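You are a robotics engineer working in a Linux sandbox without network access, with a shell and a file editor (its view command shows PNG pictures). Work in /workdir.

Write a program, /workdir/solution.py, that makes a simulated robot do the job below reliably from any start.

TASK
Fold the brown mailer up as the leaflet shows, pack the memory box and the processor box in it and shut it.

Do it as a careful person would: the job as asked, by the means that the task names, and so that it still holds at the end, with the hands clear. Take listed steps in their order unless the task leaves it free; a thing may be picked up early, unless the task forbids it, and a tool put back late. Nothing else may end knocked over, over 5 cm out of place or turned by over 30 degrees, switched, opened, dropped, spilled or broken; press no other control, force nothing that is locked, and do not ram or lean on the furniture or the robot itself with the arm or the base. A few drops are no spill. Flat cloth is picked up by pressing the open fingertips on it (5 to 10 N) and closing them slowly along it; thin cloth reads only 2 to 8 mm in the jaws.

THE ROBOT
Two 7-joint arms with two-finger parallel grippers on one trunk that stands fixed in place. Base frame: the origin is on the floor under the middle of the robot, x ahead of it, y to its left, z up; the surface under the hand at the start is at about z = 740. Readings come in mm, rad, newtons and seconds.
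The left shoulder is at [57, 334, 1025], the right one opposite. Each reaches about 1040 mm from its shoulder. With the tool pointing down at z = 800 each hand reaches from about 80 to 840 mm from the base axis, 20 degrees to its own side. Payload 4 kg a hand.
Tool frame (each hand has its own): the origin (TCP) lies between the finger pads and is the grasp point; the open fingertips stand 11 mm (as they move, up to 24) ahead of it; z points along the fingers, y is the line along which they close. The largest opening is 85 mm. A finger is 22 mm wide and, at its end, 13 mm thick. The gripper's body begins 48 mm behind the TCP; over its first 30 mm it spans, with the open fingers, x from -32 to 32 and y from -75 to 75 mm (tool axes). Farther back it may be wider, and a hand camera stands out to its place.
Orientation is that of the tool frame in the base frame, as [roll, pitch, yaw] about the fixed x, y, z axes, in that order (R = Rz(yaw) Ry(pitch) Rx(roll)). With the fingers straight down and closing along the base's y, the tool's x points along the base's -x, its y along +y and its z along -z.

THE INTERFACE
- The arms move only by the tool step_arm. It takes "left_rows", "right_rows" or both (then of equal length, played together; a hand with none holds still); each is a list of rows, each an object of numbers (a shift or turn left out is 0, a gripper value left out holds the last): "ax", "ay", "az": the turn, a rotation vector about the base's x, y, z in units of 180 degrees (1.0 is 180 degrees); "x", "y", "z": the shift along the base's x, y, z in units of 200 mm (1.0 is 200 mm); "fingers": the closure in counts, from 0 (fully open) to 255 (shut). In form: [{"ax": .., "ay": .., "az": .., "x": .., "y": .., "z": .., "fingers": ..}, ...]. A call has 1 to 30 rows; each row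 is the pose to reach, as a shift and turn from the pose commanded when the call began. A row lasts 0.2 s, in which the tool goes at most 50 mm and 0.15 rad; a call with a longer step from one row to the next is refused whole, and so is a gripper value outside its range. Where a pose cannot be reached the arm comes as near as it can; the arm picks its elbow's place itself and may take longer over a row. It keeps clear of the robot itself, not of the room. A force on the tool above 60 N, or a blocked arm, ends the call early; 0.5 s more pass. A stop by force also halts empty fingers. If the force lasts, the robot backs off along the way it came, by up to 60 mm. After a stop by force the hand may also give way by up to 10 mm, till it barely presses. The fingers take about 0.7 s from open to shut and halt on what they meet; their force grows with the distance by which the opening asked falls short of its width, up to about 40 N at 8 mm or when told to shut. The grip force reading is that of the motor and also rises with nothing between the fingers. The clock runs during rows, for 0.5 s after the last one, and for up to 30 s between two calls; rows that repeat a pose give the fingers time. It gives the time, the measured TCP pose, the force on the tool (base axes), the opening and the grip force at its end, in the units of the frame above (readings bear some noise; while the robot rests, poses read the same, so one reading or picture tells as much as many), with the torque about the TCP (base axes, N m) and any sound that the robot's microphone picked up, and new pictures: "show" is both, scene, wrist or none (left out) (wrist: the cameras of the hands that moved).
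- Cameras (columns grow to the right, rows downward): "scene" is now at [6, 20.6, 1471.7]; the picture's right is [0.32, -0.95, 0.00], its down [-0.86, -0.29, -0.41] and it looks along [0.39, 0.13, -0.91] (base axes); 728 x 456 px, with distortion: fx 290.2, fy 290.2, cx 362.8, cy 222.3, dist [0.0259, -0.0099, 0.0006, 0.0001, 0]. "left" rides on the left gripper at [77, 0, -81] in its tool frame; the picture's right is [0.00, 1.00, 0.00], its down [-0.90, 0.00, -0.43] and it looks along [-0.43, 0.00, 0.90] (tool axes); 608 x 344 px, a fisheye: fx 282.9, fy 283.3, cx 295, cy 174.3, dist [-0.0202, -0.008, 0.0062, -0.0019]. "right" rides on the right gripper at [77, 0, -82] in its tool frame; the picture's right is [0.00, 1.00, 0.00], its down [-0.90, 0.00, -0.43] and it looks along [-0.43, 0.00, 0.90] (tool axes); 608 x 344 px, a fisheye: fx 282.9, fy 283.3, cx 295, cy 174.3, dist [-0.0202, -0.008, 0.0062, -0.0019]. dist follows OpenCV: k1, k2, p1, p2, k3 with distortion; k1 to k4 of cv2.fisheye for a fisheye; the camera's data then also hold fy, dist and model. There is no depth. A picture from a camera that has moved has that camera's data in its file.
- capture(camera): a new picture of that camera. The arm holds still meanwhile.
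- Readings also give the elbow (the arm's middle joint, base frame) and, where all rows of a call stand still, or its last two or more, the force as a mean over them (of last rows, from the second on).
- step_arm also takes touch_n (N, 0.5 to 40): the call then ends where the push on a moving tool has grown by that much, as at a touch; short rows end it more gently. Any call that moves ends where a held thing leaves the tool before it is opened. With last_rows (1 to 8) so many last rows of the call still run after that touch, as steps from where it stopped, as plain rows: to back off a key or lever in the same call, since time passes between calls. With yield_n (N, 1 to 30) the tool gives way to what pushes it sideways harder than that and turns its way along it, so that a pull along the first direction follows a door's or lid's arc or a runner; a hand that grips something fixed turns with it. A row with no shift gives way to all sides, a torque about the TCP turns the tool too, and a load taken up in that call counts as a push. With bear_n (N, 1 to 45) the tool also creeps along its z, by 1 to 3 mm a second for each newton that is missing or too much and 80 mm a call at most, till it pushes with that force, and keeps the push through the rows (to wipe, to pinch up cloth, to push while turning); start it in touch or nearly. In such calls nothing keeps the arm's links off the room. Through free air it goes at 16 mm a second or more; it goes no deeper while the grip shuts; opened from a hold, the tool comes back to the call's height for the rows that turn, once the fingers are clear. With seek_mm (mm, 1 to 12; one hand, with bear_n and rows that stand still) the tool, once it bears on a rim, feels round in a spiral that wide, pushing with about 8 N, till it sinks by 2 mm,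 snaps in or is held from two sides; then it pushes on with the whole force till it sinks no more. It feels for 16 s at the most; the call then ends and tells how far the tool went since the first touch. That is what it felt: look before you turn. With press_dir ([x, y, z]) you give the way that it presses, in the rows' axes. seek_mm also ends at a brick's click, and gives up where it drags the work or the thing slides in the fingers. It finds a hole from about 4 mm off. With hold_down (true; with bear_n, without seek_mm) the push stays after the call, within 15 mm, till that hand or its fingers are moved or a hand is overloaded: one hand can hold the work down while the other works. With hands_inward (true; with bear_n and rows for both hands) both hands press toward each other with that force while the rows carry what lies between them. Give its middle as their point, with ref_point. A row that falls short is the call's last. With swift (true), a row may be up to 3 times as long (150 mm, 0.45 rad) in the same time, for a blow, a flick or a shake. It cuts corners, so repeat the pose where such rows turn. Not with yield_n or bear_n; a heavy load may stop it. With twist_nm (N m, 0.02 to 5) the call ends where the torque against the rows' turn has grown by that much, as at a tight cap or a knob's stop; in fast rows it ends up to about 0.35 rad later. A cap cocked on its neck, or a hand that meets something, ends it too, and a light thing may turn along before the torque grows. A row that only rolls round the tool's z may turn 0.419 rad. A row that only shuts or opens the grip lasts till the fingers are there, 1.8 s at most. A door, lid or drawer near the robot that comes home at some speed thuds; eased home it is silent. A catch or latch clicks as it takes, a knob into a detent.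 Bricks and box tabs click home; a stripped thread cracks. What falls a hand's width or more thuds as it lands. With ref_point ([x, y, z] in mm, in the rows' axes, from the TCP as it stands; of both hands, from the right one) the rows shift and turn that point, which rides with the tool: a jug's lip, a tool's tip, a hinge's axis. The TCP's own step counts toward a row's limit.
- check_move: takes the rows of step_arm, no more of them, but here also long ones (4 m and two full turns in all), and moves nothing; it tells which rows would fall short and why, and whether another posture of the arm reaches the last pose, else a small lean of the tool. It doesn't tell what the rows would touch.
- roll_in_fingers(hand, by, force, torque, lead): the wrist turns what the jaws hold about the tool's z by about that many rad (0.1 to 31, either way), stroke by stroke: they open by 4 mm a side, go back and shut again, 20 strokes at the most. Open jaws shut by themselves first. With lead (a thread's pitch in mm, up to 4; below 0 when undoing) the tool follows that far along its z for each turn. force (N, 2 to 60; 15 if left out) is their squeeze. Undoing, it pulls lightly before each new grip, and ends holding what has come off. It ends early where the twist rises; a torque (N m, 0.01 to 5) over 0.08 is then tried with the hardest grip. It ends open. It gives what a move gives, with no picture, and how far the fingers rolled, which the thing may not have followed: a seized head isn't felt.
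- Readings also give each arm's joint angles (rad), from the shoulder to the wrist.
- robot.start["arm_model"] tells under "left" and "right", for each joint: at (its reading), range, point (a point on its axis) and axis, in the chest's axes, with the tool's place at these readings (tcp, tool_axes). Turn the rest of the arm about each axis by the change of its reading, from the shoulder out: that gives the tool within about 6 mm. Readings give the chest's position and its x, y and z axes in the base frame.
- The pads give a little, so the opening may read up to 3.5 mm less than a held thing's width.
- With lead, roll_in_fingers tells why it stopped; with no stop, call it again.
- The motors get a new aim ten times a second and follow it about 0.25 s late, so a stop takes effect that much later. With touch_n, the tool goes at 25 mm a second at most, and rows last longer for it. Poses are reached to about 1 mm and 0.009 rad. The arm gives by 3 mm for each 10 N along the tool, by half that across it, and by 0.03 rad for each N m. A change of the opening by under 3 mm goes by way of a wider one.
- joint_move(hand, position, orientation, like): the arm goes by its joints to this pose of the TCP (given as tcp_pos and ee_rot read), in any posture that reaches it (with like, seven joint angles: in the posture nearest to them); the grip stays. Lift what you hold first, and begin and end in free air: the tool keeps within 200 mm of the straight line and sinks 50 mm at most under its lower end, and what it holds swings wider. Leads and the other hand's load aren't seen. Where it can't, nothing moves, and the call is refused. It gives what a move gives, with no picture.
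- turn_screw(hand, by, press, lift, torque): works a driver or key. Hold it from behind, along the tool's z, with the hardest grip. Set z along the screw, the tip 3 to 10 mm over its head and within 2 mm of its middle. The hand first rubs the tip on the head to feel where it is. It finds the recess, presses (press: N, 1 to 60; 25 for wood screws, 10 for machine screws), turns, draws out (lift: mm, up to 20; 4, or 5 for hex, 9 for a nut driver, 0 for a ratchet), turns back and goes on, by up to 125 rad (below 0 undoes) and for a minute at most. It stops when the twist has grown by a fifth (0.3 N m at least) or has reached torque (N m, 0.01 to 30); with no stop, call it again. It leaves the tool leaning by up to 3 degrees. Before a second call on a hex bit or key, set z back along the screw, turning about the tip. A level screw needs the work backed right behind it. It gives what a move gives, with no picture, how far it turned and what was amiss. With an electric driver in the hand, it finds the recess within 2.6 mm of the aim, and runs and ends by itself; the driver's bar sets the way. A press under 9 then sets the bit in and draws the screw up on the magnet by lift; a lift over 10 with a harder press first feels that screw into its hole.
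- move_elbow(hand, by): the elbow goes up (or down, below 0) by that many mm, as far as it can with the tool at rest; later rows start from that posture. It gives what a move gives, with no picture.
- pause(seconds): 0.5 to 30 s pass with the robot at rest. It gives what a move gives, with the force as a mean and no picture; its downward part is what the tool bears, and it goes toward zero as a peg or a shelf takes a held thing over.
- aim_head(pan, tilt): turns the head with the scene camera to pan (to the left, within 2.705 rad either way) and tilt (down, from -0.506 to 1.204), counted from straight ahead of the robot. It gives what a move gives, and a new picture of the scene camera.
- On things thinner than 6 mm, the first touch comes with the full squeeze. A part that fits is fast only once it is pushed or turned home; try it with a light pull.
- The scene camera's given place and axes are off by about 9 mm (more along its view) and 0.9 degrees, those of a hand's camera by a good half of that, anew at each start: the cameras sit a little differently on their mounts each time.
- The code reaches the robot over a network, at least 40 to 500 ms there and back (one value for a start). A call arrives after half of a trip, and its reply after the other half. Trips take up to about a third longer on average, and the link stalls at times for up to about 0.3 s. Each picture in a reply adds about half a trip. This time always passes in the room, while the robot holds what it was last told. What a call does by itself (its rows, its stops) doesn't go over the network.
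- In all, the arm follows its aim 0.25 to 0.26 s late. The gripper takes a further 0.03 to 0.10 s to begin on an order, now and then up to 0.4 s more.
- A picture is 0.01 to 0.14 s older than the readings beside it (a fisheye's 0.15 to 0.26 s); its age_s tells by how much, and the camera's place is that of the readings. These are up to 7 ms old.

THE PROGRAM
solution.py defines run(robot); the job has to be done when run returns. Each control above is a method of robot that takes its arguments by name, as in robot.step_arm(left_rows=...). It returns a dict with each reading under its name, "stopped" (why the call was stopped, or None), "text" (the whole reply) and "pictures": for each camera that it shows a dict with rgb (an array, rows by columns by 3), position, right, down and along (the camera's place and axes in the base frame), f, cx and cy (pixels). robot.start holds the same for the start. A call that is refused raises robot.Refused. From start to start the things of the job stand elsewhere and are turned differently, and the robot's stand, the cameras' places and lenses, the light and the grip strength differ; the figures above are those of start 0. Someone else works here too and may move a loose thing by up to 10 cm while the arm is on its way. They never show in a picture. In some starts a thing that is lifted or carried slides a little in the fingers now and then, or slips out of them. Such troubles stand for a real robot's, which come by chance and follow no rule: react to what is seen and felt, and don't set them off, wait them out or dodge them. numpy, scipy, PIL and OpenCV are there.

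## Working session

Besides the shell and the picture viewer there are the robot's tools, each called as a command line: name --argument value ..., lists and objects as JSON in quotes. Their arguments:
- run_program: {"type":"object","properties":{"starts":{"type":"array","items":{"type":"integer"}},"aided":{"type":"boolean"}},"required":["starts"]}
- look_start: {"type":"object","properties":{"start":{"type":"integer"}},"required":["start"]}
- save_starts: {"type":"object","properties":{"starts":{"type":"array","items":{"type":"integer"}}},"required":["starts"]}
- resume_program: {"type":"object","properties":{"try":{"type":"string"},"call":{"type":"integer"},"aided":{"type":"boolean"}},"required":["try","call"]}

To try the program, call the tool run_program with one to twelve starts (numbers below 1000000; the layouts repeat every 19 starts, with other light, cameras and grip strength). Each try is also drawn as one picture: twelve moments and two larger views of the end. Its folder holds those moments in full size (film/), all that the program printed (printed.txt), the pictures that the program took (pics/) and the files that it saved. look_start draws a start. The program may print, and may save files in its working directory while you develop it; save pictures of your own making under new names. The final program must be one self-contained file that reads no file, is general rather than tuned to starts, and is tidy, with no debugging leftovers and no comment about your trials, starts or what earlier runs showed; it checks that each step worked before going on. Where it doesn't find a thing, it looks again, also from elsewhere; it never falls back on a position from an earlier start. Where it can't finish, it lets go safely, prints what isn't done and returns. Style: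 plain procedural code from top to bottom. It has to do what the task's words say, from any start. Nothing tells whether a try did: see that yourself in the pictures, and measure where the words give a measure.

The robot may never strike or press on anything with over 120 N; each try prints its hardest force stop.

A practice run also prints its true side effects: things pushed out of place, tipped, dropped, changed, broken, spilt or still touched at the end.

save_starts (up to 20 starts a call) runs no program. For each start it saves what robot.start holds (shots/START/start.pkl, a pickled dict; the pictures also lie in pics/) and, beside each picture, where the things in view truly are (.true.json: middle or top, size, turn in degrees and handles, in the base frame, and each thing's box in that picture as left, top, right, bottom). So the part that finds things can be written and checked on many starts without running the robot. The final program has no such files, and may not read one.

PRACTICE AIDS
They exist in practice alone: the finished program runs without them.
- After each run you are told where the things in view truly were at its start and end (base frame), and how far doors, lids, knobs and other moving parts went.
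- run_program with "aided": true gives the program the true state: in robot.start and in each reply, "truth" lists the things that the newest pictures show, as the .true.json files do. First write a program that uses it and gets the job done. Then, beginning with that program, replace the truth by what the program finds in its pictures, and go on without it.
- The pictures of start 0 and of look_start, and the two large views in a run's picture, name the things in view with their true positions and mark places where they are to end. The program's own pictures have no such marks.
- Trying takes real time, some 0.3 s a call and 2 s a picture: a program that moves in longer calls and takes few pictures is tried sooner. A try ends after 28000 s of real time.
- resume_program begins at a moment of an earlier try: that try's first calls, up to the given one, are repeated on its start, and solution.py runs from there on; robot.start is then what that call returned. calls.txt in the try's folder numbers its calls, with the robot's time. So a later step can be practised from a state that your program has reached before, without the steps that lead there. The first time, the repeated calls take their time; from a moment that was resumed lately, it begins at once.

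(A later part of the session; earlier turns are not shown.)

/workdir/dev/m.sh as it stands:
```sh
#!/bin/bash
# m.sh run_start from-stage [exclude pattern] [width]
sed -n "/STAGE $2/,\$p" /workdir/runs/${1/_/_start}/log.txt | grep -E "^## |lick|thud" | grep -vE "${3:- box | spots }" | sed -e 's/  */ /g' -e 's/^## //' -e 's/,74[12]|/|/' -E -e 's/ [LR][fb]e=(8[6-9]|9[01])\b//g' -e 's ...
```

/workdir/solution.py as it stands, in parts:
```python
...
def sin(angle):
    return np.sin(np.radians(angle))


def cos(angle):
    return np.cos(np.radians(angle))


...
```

run_program --starts '[0,1,4,7,32,51]' --aided true

```text
start 0: the program ran to its end; ended at 585 s after 298 calls; force stops 0; side effects: none; picture: runs/086_start0/film.png
truly, at the start (base frame, mm): brown mailer middle [383.0, -87.0, 741.0], turned -55.0 degrees; memory box middle [308.0, 270.0, 748.0], turned -96.0 degrees; brown mailer inside top [386.0, -84.0, 742.0], turned -55.0 degrees; processor box middle [418.0, 173.0, 748.0], turned 90.0 degrees; brown mailer right back ear middle [507.0, -128.0, 741.0], turned to 0.0 degrees (shut 90.0, open 0.0); brown mailer right wall top middle [466.0, -204.0, 741.0], turned to -0.0 degrees (shut 90.0, open 0.0); brown mailer right inner wall middle [483.0, -228.0, 741.0], turned to -0.0 degrees (shut 90.0, open 0.0); brown mailer right outer wall middle [448.0, -180.0, 741.0], turned to -0.0 degrees (shut 90.0, open 0.0); brown mailer right lid wing middle [568.0, -75.0, 741.0], turned to 0.0 degrees (shut 90.0, open 0.0); brown mailer right front ear middle [380.0, -217.0, 741.0], turned to -0.0 degrees (shut 90.0, open 0.0); brown mailer back wall middle [447.0, -41.0, 741.0], turned to -0.0 degrees (shut 90.0, open 0.0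); brown mailer lid middle [511.0, 4.0, 741.0], turned to -0.0 degrees (shut 90.0, open 0.0); brown mailer front wall middle [318.0, -132.0, 741.0], turned to 0.0 degrees (shut 90.0, open 0.0); key switch middle [439.0, 424.0, 756.0], turned -90.0 degrees; rubber stamp middle [635.0, 265.0, 779.0], turned -100.0 degrees; key switch middle [395.0, 424.0, 756.0], turned -90.0 degrees
truly, at the end (base frame, mm): brown mailer middle [418.0, -139.0, 741.0], turned -94.0 degrees; memory box middle [308.0, 270.0, 748.0], turned -96.0 degrees; brown mailer inside top [422.0, -139.0, 742.0], turned -94.0 degrees; processor box middle [418.0, 173.0, 748.0], turned 90.0 degrees; brown mailer left lid wing middle [487.0, -45.0, 847.0], turned to 0.1 degrees (shut 90.0, open 0.0); brown mailer tuck flap middle [494.0, -144.0, 919.0], turned to -18.5 degrees (shut 90.0, open 0.0); brown mailer lid middle [481.0, -143.0, 846.0], turned to 6.0 degrees (shut 90.0, open 0.0); brown mailer right inner wall middle [409.0, -278.0, 794.0], turned to 21.5 degrees (shut 90.0, open 0.0); brown mailer right lid wing middle [475.0, -241.0, 847.0], turned to 0.1 degrees (shut 90.0, open 0.0); brown mailer left front ear middle [390.0, -52.0, 770.0], turned to 87.2 degrees (shut 90.0, open 0.0); brown mailer left back ear middle [457.0, -56.0, 771.0], turned to 84.9 degrees (shut 90.0, open 0.0); brown mailer right wall top middle [409.0, -277.0, 765.0], turned to 45.6 degrees (shut 90.0, open 0.0); brown mailer front wall middle [363.0, -135.0, 768.0], turned to 81.5 degrees (shut 90.0, open 0.0); brown mailer back wall middle [473.0, -142.0, 769.0], turned to 80.4 degrees (shut 90.0, open 0.0); brown mailer right outer wall middle [411.0, -251.0, 752.0], turned to 22.4 degrees (shut 90.0,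 open 0.0); brown mailer right front ear middle [380.0, -221.0, 770.0], turned to 88.4 degrees (shut 90.0, open 0.0)
truly, parts that move: brown mailer right back ear turns from 90 (shut) to 0 (open) degrees: 0 at the start, -1.2 to 147.3 on the way, 87.5 at the end; brown mailer right wall top turns from 90 (shut) to 0 (open) degrees: -0 at the start, -0.2 to 82.6 on the way, 45.6 at the end; brown mailer right inner wall turns from 90 (shut) to 0 (open) degrees: -0 at the start, -7.5 to 128.8 on the way, 21.5 at the end; brown mailer right outer wall turns from 90 (shut) to 0 (open) degrees: -0 at the start, -0.2 to 90.6 on the way, 22.4 at the end; brown mailer right lid wing turns from 90 (shut) to 0 (open) degrees: 0 at the start, 0 to 0.2 on the way, 0.1 at the end; brown mailer right front ear turns from 90 (shut) to 0 (open) degrees: -0 at the start, -26.6 to 149 on the way, 88.4 at the end; brown mailer back wall turns from 90 (shut) to 0 (open) degrees: -0 at the start, -0 to 147.7 on the way, 80.4 at the end; brown mailer lid turns from 90 (shut) to 0 (open) degrees: -0 at the start, -0.1 to 20.9 on the way, 6 at the end
Stopped: the right outer wall did not give way. Not done: the side walls.

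start 1: the program ran to its end; ended at 642 s after 307 calls; force stops 0; side effects: none; picture: runs/086_start1/film.png
truly, at the start (base frame, mm): brown mailer middle [359.0, -205.0, 741.0], turned -64.0 degrees; memory box middle [288.0, 150.0, 748.0], turned -11.0 degrees; brown mailer inside top [363.0, -203.0, 742.0], turned -64.0 degrees; processor box middle [358.0, 28.0, 748.0], turned -179.0 degrees; rubber stamp middle [635.0, 115.0, 779.0], turned -100.0 degrees; key switch middle [439.0, 274.0, 756.0], turned -90.0 degrees; key switch middle [395.0, 274.0, 756.0], turned -90.0 degrees; brown mailer left lid wing middle [458.0, -47.0, 741.0], turned to 0.0 degrees (shut 90.0, open 0.0); brown mailer right wall top middle [423.0, -335.0, 741.0], turned to -0.0 degrees (shut 90.0, open 0.0); key switch middle [439.0, 316.0, 756.0], turned -90.0 degrees; brown mailer right outer wall middle [409.0, -308.0, 741.0], turned to -0.0 degrees (shut 90.0, open 0.0); brown mailer right inner wall middle [436.0, -361.0, 741.0], turned to -0.0 degrees (shut 90.0, open 0.0); brown mailer right back ear middle [475.0, -266.0, 741.0], turned to 0.0 degrees (shut 90.0, open 0.0); key switch middle [351.0, 274.0, 756.0], turned -90.0 degrees; key switch middle [395.0, 316.0, 756.0], turned -90.0 degrees; brown mailer right front ear middle [336.0, -334.0, 741.0], turned to -0.0 degrees (shut 90.0, open 0.0)
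truly, at the end (base frame, mm): brown mailer middle [416.0, -151.0, 741.0], turned -93.0 degrees; memory box middle [288.0, 150.0, 748.0], turned -11.0 degrees; brown mailer inside top [420.0, -151.0, 742.0], turned -93.0 degrees; processor box middle [536.0, 148.0, 748.0], turned -179.0 degrees; brown mailer left lid wing middle [485.0, -56.0, 847.0], turned to 0.1 degrees (shut 90.0, open 0.0); brown mailer tuck flap middle [490.0, -155.0, 919.0], turned to -19.1 degrees (shut 90.0, open 0.0); brown mailer lid middle [479.0, -154.0, 846.0], turned to 7.0 degrees (shut 90.0, open 0.0); brown mailer right inner wall middle [408.0, -289.0, 796.0], turned to 20.8 degrees (shut 90.0, open 0.0); brown mailer right lid wing middle [473.0, -252.0, 847.0], turned to 0.1 degrees (shut 90.0, open 0.0); brown mailer left front ear middle [388.0, -67.0, 770.0], turned to 94.5 degrees (shut 90.0, open 0.0); brown mailer left back ear middle [455.0, -65.0, 771.0], turned to 78.1 degrees (shut 90.0, open 0.0); brown mailer right wall top middle [408.0, -288.0, 766.0], turned to 44.3 degrees (shut 90.0, open 0.0); brown mailer front wall middle [361.0, -147.0, 768.0], turned to 81.7 degrees (shut 90.0, open 0.0); brown mailer back wall middle [472.0, -154.0, 769.0], turned to 80.4 degrees (shut 90.0, open 0.0); brown mailer right outer wall middle [409.0, -262.0, 753.0], turned to 24.1 degrees (shut 90.0, open 0.0); brown mailer right front ear middle [378.0, -233.0, 770.0], turned to 87.4 degrees (shut 90.0, open 0.0)
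truly, parts that move: brown mailer left lid wing turns from 90 (shut) to 0 (open) degrees: 0 at the start, 0 to 0.2 on the way, 0.1 at the end; brown mailer right wall top turns from 90 (shut) to 0 (open) degrees: -0 at the start, -0.3 to 78.3 on the way, 44.3 at the end; brown mailer right outer wall turns from 90 (shut) to 0 (open) degrees: -0 at the start, -0.2 to 90.6 on the way, 24.1 at the end; brown mailer right inner wall turns from 90 (shut) to 0 (open) degrees: -0 at the start, -8.1 to 129.5 on the way, 20.8 at the end; brown mailer right back ear turns from 90 (shut) to 0 (open) degrees: 0 at the start, -1.2 to 146 on the way, 86.9 at the end; brown mailer right front ear turns from 90 (shut) to 0 (open) degrees: -0 at the start, -27.4 to 147.1 on the way, 87.4 at the end; brown mailer back wall turns from 90 (shut) to 0 (open) degrees: -0 at the start, -0.1 to 147.3 on the way, 80.4 at the end; brown mailer front wall turns from 90 (shut) to 0 (open) degrees: 0 at the start, 0 to 152.2 on the way, 81.7 at the end
Stopped: the right outer wall did not give way. Not done: the side walls.

start 4: the program ran to its end; ended at 581 s after 286 calls; force stops 0; side effects: none; picture: runs/086_start4/film.png
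truly, at the start (base frame, mm): brown mailer middle [385.0, -75.0, 741.0], turned -95.0 degrees; memory box middle [566.0, 289.0, 748.0], turned 109.0 degrees; brown mailer inside top [389.0, -75.0, 742.0], turned -95.0 degrees; processor box middle [592.0, 172.0, 748.0], turned -65.0 degrees; key switch middle [451.0, 424.0, 756.0], turned -90.0 degrees; key switch middle [495.0, 424.0, 756.0], turned -90.0 degrees; key switch middle [407.0, 424.0, 756.0], turned -90.0 degrees; key switch middle [539.0, 424.0, 756.0], turned -90.0 degrees; switch holder middle [473.0, 445.0, 747.0], turned -90.0 degrees; key switch middle [451.0, 466.0, 756.0], turned -90.0 degrees; key switch middle [495.0, 466.0, 756.0], turned -90.0 degrees; key switch middle [407.0, 466.0, 756.0], turned -90.0 degrees; key switch middle [539.0, 466.0, 756.0], turned -90.0 degrees; brown mailer back wall middle [464.0, -82.0, 741.0], turned to -0.0 degrees (shut 90.0, open 0.0); brown mailer right back ear middle [453.0, -187.0, 741.0], turned to 0.0 degrees (shut 90.0, open 0.0); brown mailer lid middle [541.0, -88.0, 741.0], turned to -0.0 degrees (shut 90.0, open 0.0)
truly, at the end (base frame, mm): brown mailer middle [439.0, -138.0, 741.0], turned -93.0 degrees; memory box middle [566.0, 289.0, 748.0], turned 109.0 degrees; brown mailer inside top [443.0, -138.0, 742.0], turned -93.0 degrees; processor box middle [592.0, 172.0, 748.0], turned -65.0 degrees; brown mailer left lid wing middle [507.0, -43.0, 847.0], turned to 0.1 degrees (shut 90.0, open 0.0); brown mailer tuck flap middle [515.0, -142.0, 918.0], turned to -20.8 degrees (shut 90.0, open 0.0); brown mailer lid middle [503.0, -141.0, 846.0], turned to 7.3 degrees (shut 90.0, open 0.0); brown mailer right inner wall middle [433.0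, -277.0, 796.0], turned to 21.7 degrees (shut 90.0, open 0.0); brown mailer right lid wing middle [498.0, -239.0, 847.0], turned to 0.1 degrees (shut 90.0, open 0.0); brown mailer left front ear middle [410.0, -52.0, 770.0], turned to 86.0 degrees (shut 90.0, open 0.0); brown mailer left back ear middle [477.0, -55.0, 771.0], turned to 85.6 degrees (shut 90.0, open 0.0); brown mailer right wall top middle [433.0, -276.0, 767.0], turned to 42.5 degrees (shut 90.0, open 0.0); brown mailer front wall middle [384.0, -136.0, 768.0], turned to 81.3 degrees (shut 90.0, open 0.0); brown mailer back wall middle [495.0, -141.0, 769.0], turned to 79.9 degrees (shut 90.0, open 0.0); brown mailer right outer wall middle [434.0, -249.0, 753.0], turned to 24.8 degrees (shut 90.0, open 0.0); brown mailer right front ear middle [402.0, -221.0, 770.0], turned to 86.8 degrees (shut 90.0, open 0.0)
truly, parts that move: brown mailer back wall turns from 90 (shut) to 0 (open) degrees: -0 at the start, -0.1 to 147.2 on the way, 79.9 at the end; brown mailer right back ear turns from 90 (shut) to 0 (open) degrees: 0 at the start, -1.2 to 145.2 on the way, 85.6 at the end; brown mailer lid turns from 90 (shut) to 0 (open) degrees: -0 at the start, -0.1 to 22.6 on the way, 7.3 at the end; brown mailer right inner wall turns from 90 (shut) to 0 (open) degrees: -0 at the start, -7.8 to 128.5 on the way, 21.7 at the end; brown mailer right wall top turns from 90 (shut) to 0 (open) degrees: -0 at the start, -0.2 to 66.9 on the way, 42.5 at the end; brown mailer front wall turns from 90 (shut) to 0 (open) degrees: -0 at the start, -0 to 152.6 on the way, 81.3 at the end; brown mailer right outer wall turns from 90 (shut) to 0 (open) degrees: -0 at the start, -0.3 to 90.5 on the way, 24.8 at the end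; brown mailer left outer wall turns from 90 (shut) to 0 (open) degrees: -0 at the start, -0.7 to 0.7 on the way, 0 at the end
Stopped: the right outer wall did not give way. Not done: the side walls.

start 7: the program ran to its end; ended at 703 s after 328 calls; force stops 0; side effects: none; picture: runs/086_start7/film.png
truly, at the start (base frame, mm): brown mailer middle [443.0, -113.0, 741.0], turned 139.0 degrees; memory box middle [333.0, 119.0, 748.0], turned -119.0 degrees; brown mailer inside top [441.0, -116.0, 742.0], turned 139.0 degrees; processor box middle [467.0, 187.0, 748.0], turned 117.0 degrees; brown mailer left outer wall middle [529.0, -188.0, 741.0], turned to -0.0 degrees (shut 90.0, open 0.0); brown mailer left wall top middle [552.0, -207.0, 741.0], turned to -0.0 degrees (shut 90.0, open 0.0); brown mailer left back ear middle [473.0, -241.0, 741.0], turned to 0.0 degrees (shut 90.0, open 0.0); brown mailer left inner wall middle [575.0, -227.0, 741.0], turned to -0.0 degrees (shut 90.0, open 0.0); brown mailer left front ear middle [574.0, -124.0, 741.0], turned to -0.0 degrees (shut 90.0, open 0.0); key switch middle [489.0, 324.0, 756.0], turned -90.0 degrees; brown mailer back wall middle [391.0, -173.0, 741.0], turned to -0.0 degrees (shut 90.0, open 0.0); brown mailer front wall middle [495.0, -54.0, 741.0], turned to 0.0 degrees (shut 90.0, open 0.0); key switch middle [445.0, 324.0, 756.0], turned -90.0 degrees; brown mailer left lid wing middle [414.0, -297.0, 741.0], turned to 0.0 degrees (shut 90.0, open 0.0); key switch middle [401.0, 324.0, 756.0], turned -90.0 degrees; rubber stamp middle [685.0, 165.0, 779.0], turned -100.0 degrees
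truly, at the end (base frame, mm): brown mailer middle [423.0, -140.0, 741.0], turned -96.0 degrees; memory box middle [585.0, 138.0, 748.0], turned -120.0 degrees; brown mailer inside top [427.0, -141.0, 742.0], turned -96.0 degrees; processor box middle [467.0, 187.0, 748.0], turned 117.0 degrees; brown mailer left lid wing middle [496.0, -49.0, 847.0], turned to 0.1 degrees (shut 90.0, open 0.0); brown mailer tuck flap middle [498.0, -148.0, 919.0], turned to -17.3 degrees (shut 90.0, open 0.0); brown mailer lid middle [486.0, -147.0, 846.0], turned to 6.1 degrees (shut 90.0, open 0.0); brown mailer right inner wall middle [408.0, -280.0, 794.0], turned to 21.5 degrees (shut 90.0, open 0.0); brown mailer right lid wing middle [476.0, -245.0, 847.0], turned to 0.2 degrees (shut 90.0, open 0.0); brown mailer left front ear middle [399.0, -52.0, 771.0], turned to 85.5 degrees (shut 90.0, open 0.0); brown mailer left back ear middle [465.0, -60.0, 771.0], turned to 88.1 degrees (shut 90.0, open 0.0); brown mailer right wall top middle [408.0, -278.0, 765.0], turned to 44.7 degrees (shut 90.0, open 0.0); brown mailer front wall middle [368.0, -134.0, 768.0], turned to 80.8 degrees (shut 90.0, open 0.0); brown mailer back wall middle [478.0, -146.0, 769.0], turned to 80.4 degrees (shut 90.0, open 0.0); brown mailer right outer wall middle [411.0, -251.0, 752.0], turned to 22.4 degrees (shut 90.0, open 0.0); brown mailer right front ear middle [381.0, -221.0, 771.0], turned to 87.7 degrees (shut 90.0, open 0.0)
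truly, parts that move: brown mailer left outer wall turns from 90 (shut) to 0 (open) degrees: -0 at the start, -0.3 to 1.5 on the way, 0 at the end; brown mailer left wall top turns from 90 (shut) to 0 (open) degrees: -0 at the start, -0.3 to 3.2 on the way, 1.7 at the end; brown mailer left back ear turns from 90 (shut) to 0 (open) degrees: 0 at the start, -13.9 to 148.7 on the way, 88.1 at the end; brown mailer left inner wall turns from 90 (shut) to 0 (open) degrees: -0 at the start, -0 to 1 on the way, 0.9 at the end; brown mailer left front ear turns from 90 (shut) to 0 (open) degrees: -0 at the start, -22.3 to 146.3 on the way, 85.5 at the end; brown mailer back wall turns from 90 (shut) to 0 (open) degrees: -0 at the start, -0.1 to 147.3 on the way, 80.4 at the end; brown mailer front wall turns from 90 (shut) to 0 (open) degrees: 0 at the start, -0.1 to 150.5 on the way, 80.8 at the end; brown mailer left lid wing turns from 90 (shut) to 0 (open) degrees: 0 at the start, 0 to 0.2 on the way, 0.1 at the end
Stopped: the right outer wall did not give way. Not done: the side walls.

start 32: the program ran to its end; ended at 641 s after 285 calls; force stops 0; side effects: none; picture: runs/086_start32/film.png
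truly, at the start (base frame, mm): brown mailer middle [407.0, -89.0, 741.0], turned -58.0 degrees; memory box middle [374.0, 217.0, 748.0], turned -75.0 degrees; brown mailer inside top [410.0, -87.0, 742.0], turned -58.0 degrees; processor box middle [492.0, 137.0, 750.0], turned 166.0 degrees; rubber stamp middle [635.0, 265.0, 779.0], turned -100.0 degrees; brown mailer right inner wall middle [499.0, -236.0, 741.0], turned to -0.0 degrees (shut 90.0, open 0.0); brown mailer right wall top middle [484.0, -211.0, 741.0], turned to -0.0 degrees (shut 90.0, open 0.0); key switch middle [439.0, 424.0, 756.0], turned -90.0 degrees; brown mailer right outer wall middle [467.0, -185.0, 741.0], turned to -0.0 degrees (shut 90.0, open 0.0); brown mailer left lid wing middle [488.0, 78.0, 741.0], turned to -0.0 degrees (shut 90.0, open 0.0); key switch middle [395.0, 424.0, 756.0], turned -90.0 degrees; brown mailer right back ear middle [528.0, -137.0, 741.0], turned to 0.0 degrees (shut 90.0, open 0.0); brown mailer right front ear middle [398.0, -220.0, 741.0], turned to -0.0 degrees (shut 90.0, open 0.0); key switch middle [351.0, 424.0, 756.0], turned -90.0 degrees; key switch middle [439.0, 466.0, 756.0], turned -90.0 degrees; key switch middle [395.0, 466.0, 756.0], turned -90.0 degrees
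truly, at the end (base frame, mm): brown mailer middle [414.0, -135.0, 741.0], turned -94.0 degrees; memory box middle [374.0, 217.0, 748.0], turned -75.0 degrees; brown mailer inside top [418.0, -135.0, 742.0], turned -94.0 degrees; processor box middle [504.0, 197.0, 748.0], turned 166.0 degrees; brown mailer left lid wing middle [484.0, -41.0, 847.0], turned to 0.1 degrees (shut 90.0, open 0.0); brown mailer tuck flap middle [491.0, -139.0, 919.0], turned to -19.2 degrees (shut 90.0, open 0.0); brown mailer lid middle [477.0, -139.0, 846.0], turned to 5.7 degrees (shut 90.0, open 0.0); brown mailer right inner wall middle [405.0, -272.0, 797.0], turned to 21.9 degrees (shut 90.0, open 0.0); brown mailer right lid wing middle [471.0, -237.0, 847.0], turned to 0.1 degrees (shut 90.0, open 0.0); brown mailer left front ear middle [386.0, -49.0, 770.0], turned to 88.1 degrees (shut 90.0, open 0.0); brown mailer left back ear middle [453.0, -52.0, 771.0], turned to 85.2 degrees (shut 90.0, open 0.0); brown mailer right wall top middle [405.0, -271.0, 768.0], turned to 42.4 degrees (shut 90.0, open 0.0); brown mailer front wall middle [359.0, -131.0, 768.0], turned to 81.9 degrees (shut 90.0, open 0.0); brown mailer back wall middle [469.0, -138.0, 769.0], turned to 80.4 degrees (shut 90.0, open 0.0); brown mailer right outer wall middle [407.0, -246.0, 753.0], turned to 26.0 degrees (shut 90.0, open 0.0); brown mailer right front ear middle [376.0, -217.0, 770.0], turned to 88.2 degrees (shut 90.0, open 0.0)
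truly, parts that move: brown mailer right inner wall turns from 90 (shut) to 0 (open) degrees: -0 at the start, -8.5 to 128.7 on the way, 21.9 at the end; brown mailer right wall top turns from 90 (shut) to 0 (open) degrees: -0 at the start, -0.3 to 71.8 on the way, 42.4 at the end; brown mailer right outer wall turns from 90 (shut) to 0 (open) degrees: -0 at the start, -0.2 to 90.5 on the way, 26 at the end; brown mailer left lid wing turns from 90 (shut) to 0 (open) degrees: -0 at the start, -0 to 0.1 on the way, 0.1 at the end; brown mailer right back ear turns from 90 (shut) to 0 (open) degrees: 0 at the start, -6 to 147.6 on the way, 87.8 at the end; brown mailer right front ear turns from 90 (shut) to 0 (open) degrees: -0 at the start, -26 to 148.4 on the way, 88.2 at the end; brown mailer back wall turns from 90 (shut) to 0 (open) degrees: -0 at the start, -0 to 148.3 on the way, 80.4 at the end; brown mailer front wall turns from 90 (shut) to 0 (open) degrees: -0 at the start, -0.3 to 151.7 on the way, 81.9 at the end
Stopped: the right outer wall did not give way. Not done: the side walls.

start 51: the program ran to its end; ended at 614 s after 287 calls; force stops 1, the hardest at 60 N; side effects: none; picture: runs/086_start51/film.png
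truly, at the start (base frame, mm): brown mailer middle [407.0, -89.0, 741.0], turned -58.0 degrees; memory box middle [374.0, 217.0, 748.0], turned -75.0 degrees; brown mailer inside top [410.0, -87.0, 742.0], turned -58.0 degrees; processor box middle [492.0, 137.0, 750.0], turned 166.0 degrees; brown mailer right wall top middle [484.0, -211.0, 741.0], turned to -0.0 degrees (shut 90.0, open 0.0); brown mailer right inner wall middle [499.0, -236.0, 741.0], turned to -0.0 degrees (shut 90.0, open 0.0); brown mailer right outer wall middle [467.0, -185.0, 741.0], turned to -0.0 degrees (shut 90.0, open 0.0); brown mailer right back ear middle [528.0, -137.0, 741.0], turned to 0.0 degrees (shut 90.0, open 0.0); brown mailer right front ear middle [398.0, -220.0, 741.0], turned to -0.0 degrees (shut 90.0, open 0.0); rubber stamp middle [635.0, 265.0, 779.0], turned -100.0 degrees; brown mailer right lid wing middle [593.0, -88.0, 741.0], turned to 0.0 degrees (shut 90.0, open 0.0); brown mailer back wall middle [473.0, -47.0, 741.0], turned to -0.0 degrees (shut 90.0, open 0.0); brown mailer left lid wing middle [488.0, 78.0, 741.0], turned to -0.0 degrees (shut 90.0, open 0.0); brown mailer front wall middle [340.0, -131.0, 741.0], turned to -0.0 degrees (shut 90.0, open 0.0); brown mailer lid middle [539.0, -5.0, 741.0], turned to -0.0 degrees (shut 90.0, open 0.0); key switch middle [439.0, 424.0, 756.0], turned -90.0 degrees
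truly, at the end (base frame, mm): brown mailer middle [403.0, -151.0, 741.0], turned -94.0 degrees; memory box middle [374.0, 217.0, 748.0], turned -75.0 degrees; brown mailer inside top [407.0, -152.0, 742.0], turned -94.0 degrees; processor box middle [503.0, 196.0, 748.0], turned 165.0 degrees; brown mailer left lid wing middle [471.0, -57.0, 847.0], turned to 0.1 degrees (shut 90.0, open 0.0); brown mailer tuck flap middle [477.0, -156.0, 919.0], turned to -21.2 degrees (shut 90.0, open 0.0); brown mailer lid middle [465.0, -155.0, 846.0], turned to 7.2 degrees (shut 90.0, open 0.0); brown mailer right inner wall middle [395.0, -290.0, 794.0], turned to 22.0 degrees (shut 90.0, open 0.0); brown mailer right lid wing middle [459.0, -253.0, 847.0], turned to 0.0 degrees (shut 90.0, open 0.0); brown mailer left front ear middle [376.0, -65.0, 770.0], turned to 86.2 degrees (shut 90.0, open 0.0); brown mailer left back ear middle [442.0, -69.0, 771.0], turned to 85.5 degrees (shut 90.0, open 0.0); brown mailer right wall top middle [395.0, -290.0, 765.0], turned to 46.9 degrees (shut 90.0, open 0.0); brown mailer front wall middle [348.0, -148.0, 768.0], turned to 81.5 degrees (shut 90.0, open 0.0); brown mailer back wall middle [459.0, -155.0, 769.0], turned to 80.7 degrees (shut 90.0, open 0.0); brown mailer right outer wall middle [397.0, -263.0, 752.0], turned to 22.4 degrees (shut 90.0, open 0.0); brown mailer right front ear middle [365.0, -233.0, 770.0], turned to 88.2 degrees (shut 90.0, open 0.0)
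truly, parts that move: brown mailer right wall top turns from 90 (shut) to 0 (open) degrees: -0 at the start, -0.3 to 82.2 on the way, 46.9 at the end; brown mailer right inner wall turns from 90 (shut) to 0 (open) degrees: -0 at the start, -7.7 to 128.1 on the way, 22 at the end; brown mailer right outer wall turns from 90 (shut) to 0 (open) degrees: -0 at the start, -0.2 to 90.5 on the way, 22.4 at the end; brown mailer right back ear turns from 90 (shut) to 0 (open) degrees: 0 at the start, -1.3 to 144.3 on the way, 85.3 at the end; brown mailer right front ear turns from 90 (shut) to 0 (open) degrees: -0 at the start, -26.2 to 148.9 on the way, 88.2 at the end; brown mailer right lid wing turns from 90 (shut) to 0 (open) degrees: 0 at the start, 0 to 0.1 on the way, 0 at the end; brown mailer back wall turns from 90 (shut) to 0 (open) degrees: -0 at the start, -0 to 147.9 on the way, 80.7 at the end; brown mailer left lid wing turns from 90 (shut) to 0 (open) degrees: -0 at the start, -0 to 0.1 on the way, 0.1 at the end
Stopped: the right outer wall did not give way. Not done: the side walls.
```

```bash
cd /workdir; cp final_083.py solution.py; for r in 086_0 086_32; do echo "=== $r"; bash dev/m.sh $r 2 ' box | spots |arc|raised' 170 | sed -n 8,18p; done; grep -E "TOUCH" runs/086_start*/log.txt | tail -30 | grep -E "\[2[5-9]" | cut -c1-150 | head -14; python3 -c "
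import sys; sys.path.insert(0,'.')
import numpy as np
for r,a in (85, 60), (82, 40), (74, 28), (64, 29), (62, 40), (57, 55), (53, 70), (50, 86):
    n=np.array([85.7+r*np.cos(np.radians(a)),1+r*np.sin(np.radians(a))]); print(r,a,n.round(),(n+11*np.array([.766,-.643])).round())"
```

```text
=== 086_0
[227] SEEN right 0.94 (415,-135,-94) err(0,1,-1) Row=50/52 Rwt=34/26 Riw=58/73
[232] flat L[-6. -5.3 35.2] (415,-136|-93,0) Lbe=85 Rwt=8 Riw=-6
[238] SEEN right 0.93 (416,-135,-94) err(1,1,-1) Row=8/8 Rwt=9/17 Riw=26/12
[243] SEEN right 0.86 (416,-135,-94) err(1,1,-1) Riw=24/12
[246] stood L[-6.8 -6.1 29.2] (416,-137|-93,0) F=82 B=81 Lid=6 Lbe=85 Row=58 Rwt=33 Riw=57
[248] TROUBLE the right outer wall did not give way L[-6.4 -5.7 28.8] (416,-137|-94,0) F=82 B=81 Lid=6 Lbe=85 Row=60 Rwt=37 Riw=28
[254] SEEN right 0.92 (416,-136,-94) err(-0,-0,0) Row=28/22 Rwt=18/34 Riw=35/28
[259] SEEN right 0.88 (416,-136,-94) err(0,1,0) Rwt=18/34
[262] stood L[-7.2 -6.2 29.3] (416,-137|-94,0) F=82 B=80 Lid=6 Lbe=85 Row=48 Rwt=46 Riw=52
[264] TROUBLE the right outer wall did not give way L[-6.5 -5.5 29.3] R[2.2 0.6 2.8] (417,-137|-94,0) F=82 B=80 Lid=6 Lbe=85 Row=56 Rwt=66 Riw=23
[270] SEEN right 0.87 (416,-136,-94) err(0,1,0) Row=31/22 Rwt=18/41 Riw=35/24
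=== 086_32
[214] SEEN right 0.93 (411,-131,-93) err(0,0,-0) Row=50/52 Rwt=32/27 Riw=60/73
[219] flat L[-4.5 -4.2 34.8] (411,-131|-93,0) Lbe=85 Rwt=8 Riw=-8
[225] SEEN right 0.93 (412,-131,-93) err(1,0,-0) Row=9/9 Rwt=4/17 Riw=26/11
[230] SEEN right 0.83 (412,-131,-93) err(1,-0,-0) Riw=25/11
[233] stood L[-6.3 -5.1 29. ] (412,-132|-93,0) F=82 B=80 Lid=6 Lbe=85 Row=57 Rwt=33 Riw=53
[235] TROUBLE the right outer wall did not give way L[-5.9 -3.9 29.1] (412,-132|-93,0) F=82 B=80 Lid=6 Lbe=85 Row=71 Rwt=34 Riw=27
[241] SEEN right 0.91 (411,-131,-93) err(-1,1,-0) Row=29/26 Rwt=3/32 Riw=53/27
[246] SEEN right 0.82 (412,-132,-93) err(0,-0,-0) Rwt=3/32 Riw=53/27
[249] stood L[-6.7 -4.3 29.1] (412,-133|-93,0) F=82 B=80 Lid=6 Lbe=85 Row=53 Rwt=44 Riw=50
[251] TROUBLE the right outer wall did not give way L[-5.6 -4.3 29.4] R[ 0.9 -0.6 3.9] (413,-133|-93,0) F=82 B=80 Lid=6 Lbe=85 Row=65 Rwt=54 Riw=27
[257] SEEN right 0.92 (412,-133,-93) err(0,0,-0) Row=30/26 Rwt=3/37 Riw=57/27
runs/086_start4/log.txt:[251] 507.5 step_arm R tip[114.4  -1.   49.2] F[ 0.6  0.5 -0.1] g0 stopped in row 20 (right hand): TOUCH
runs/086_start4/log.txt:[267] 541.7 step_arm R tip[116.2  -1.9  50.5] F[ 1.6 -1.2  3.3] g0 stopped in row 19 (right hand): TOUCH
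runs/086_start4/log.txt:[283] 574.9 step_arm R tip[119.5  -2.   48.7] F[ 2.3 -0.2  2.5] g0 stopped in row 19 (right hand): TOUCH
runs/086_start51/log.txt:[252] 534.8 step_arm R tip[122.8  -2.   45.4] F[ 2.6 -0.4  4.1] g0 stopped in row 19 (right hand): TOUCH
runs/086_start51/log.txt:[268] 570.1 step_arm R tip[122.   -1.9  46.6] F[ 3.  -0.7  3.6] g0 stopped in row 19 (right hand): TOUCH
runs/086_start51/log.txt:[284] 607.2 step_arm R tip[124.3  -3.   44.5] F[ 3.6 -0.1  3.9] g0 stopped in row 19 (right hand): TOUCH
runs/086_start7/log.txt:[277] 589.2 step_arm R tip[124.5  -2.9  46. ] F[2.1 0.4 2. ] g0 stopped in row 18 (right hand): TOUCH
runs/086_start7/log.txt:[293] 624.9 step_arm R tip[119.7  -3.4  48.7] F[ 3.1 -1.3  4. ] g0 stopped in row 19 (right hand): TOUCH
85 60 [128.  75.] [137.  68.]
82 40 [149.  54.] [157.  47.]
74 28 [151.  36.] [159.  29.]
64 29 [142.  32.] [150.  25.]
62 40 [133.  41.] [142.  34.]
57 55 [118.  48.] [127.  41.]
53 70 [104.  51.] [112.  44.]
50 86 [89. 51.] [98. 44.]
```

```bash
cd /workdir && cmp solution.py final_083.py && echo same && wc -l solution.py && ls && ls src dev && diff -r src src_082 | head -150
```

```text
same
1327 solution.py
__pycache__
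dev
final_083.py
pics
runs
shots
solution.py
src
src_073
src_075
src_078
src_080
src_081
src_082
start0
tmp
dev:
__pycache__
b.sh
cam.py
ends.py
final.sh
j.py
kin.py
l.sh
lib.py
m.py
m.sh
off.py
p.py
s.sh
steps.py
sub.py
v.sh
x_close.py
x_wings.py

src:
1_motion.py
2_see.py
3_boxes.py
4_fold.py
5_close.py
6_run.py
exp.py
shim.py
diff -r src/4_fold.py src_082/4_fold.py
292,307d291
< def on_arc(hand, radius, angle):
<     """The fingertip's upper edge at a distance and an angle from a side wall's foot."""
<     point = SIDE[hand] * (85.7 + radius * cos(angle)), -0.06 * angle, 1 + radius * sin(angle)
<     return at(point, outward(hand, 40, -angle / 20), NOSE, SHUT)
< 
< 
< def set_outer_wall(hand):
<     """Slides down a standing side wall to its outer wall, holds that upright till its crease has set, and climbs over it."""
<     arc = (85, 60), (82, 40), (74, 28), (64, 29), (62, 40), (57, 55), (53, 70), (50, 86)
<     expect(not move(hand, [on_arc(hand, *spot) for spot in arc], touch_n=14), 'the %s outer wall did not give way' % hand)
<     mark('set')  #dev
<     wait(SET_TIME)
<     move(hand, [in_box(hand, out, w, 40, NOSE) for out, w in ((88, 58), (83, 69), (76, 74.5))], rest=0)
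<     mark('climbed')  #dev
< 
< 
310,311c294,297
<     nearer to the crease, where it draws the outer wall upright as it lays the inner wall over the box.
<     Creases that have been folded before are too weak for that alone."""
---
>     nearer to the crease, where it draws the outer wall upright as it lays the inner wall over the box."""
>     def on_arc(radius, a):
>         return at((SIDE[hand] * (85.7 + radius * cos(a)), -0.06 * a, 1 + radius * sin(a)), outward(hand, 40, -a / 20), NOSE, SHUT)
> 
313c299
<     come_down(hand, on_arc(hand, 127.5, 7.9), 100)
---
>     come_down(hand, on_arc(127.5, 7.9), 100)
315c301
<     way = [on_arc(hand, *spot) for spot in arc] + [in_box(hand, 100, 65, 40, HEEL)]
---
>     way = [on_arc(*spot) for spot in arc] + [in_box(hand, 100, 65, 40, HEEL)]
318,324c304
<     if hand in now.laid:
<         set_outer_wall(hand)
<     way = [in_box(hand, *spot, HEEL) for spot in ((86, 65.5, 40), (74, 64.5, 38), (63, 62.5, 34), (54, 59, 30))]
<     if DEVARGS.get('tight') and hand in now.laid: way = way[:-2] + [in_box(hand, 66, 61, 34, HEEL)]  #dev
<     DEVARGS['again'] = hand in now.laid  #dev
<     now.laid.add(hand)
<     move(hand, way, rest=1)
---
>     move(hand, [in_box(hand, *spot, HEEL) for spot in ((86, 65.5, 40), (74, 64.5, 38), (63, 62.5, 34), (54, 59, 30))], rest=1)
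332d311
<     if DEVARGS.get('tight') and DEVARGS['again']: way = [in_box(hand, *spot, HEEL) for spot in ((62, 55, 30), (59, 47, 25), (57, 38, 15), (58, 30, 5))] + way[-3:]  #dev
334d312
<     mark('rolled')  #dev
diff -r src/6_run.py src_082/6_run.py
34c34
<     now.holding, now.ears_in, now.laid, now.clicked = set(), set(), set(), False
---
>     now.holding, now.ears_in, now.clicked = set(), set(), False
diff -r src/exp.py src_082/exp.py
1c1
< DEVARGS = dict(stop=4, by={s: dict(fail=dict(left=1,right=1), tight=s % 2) for s in range(100)})
---
> DEVARGS = {}
```

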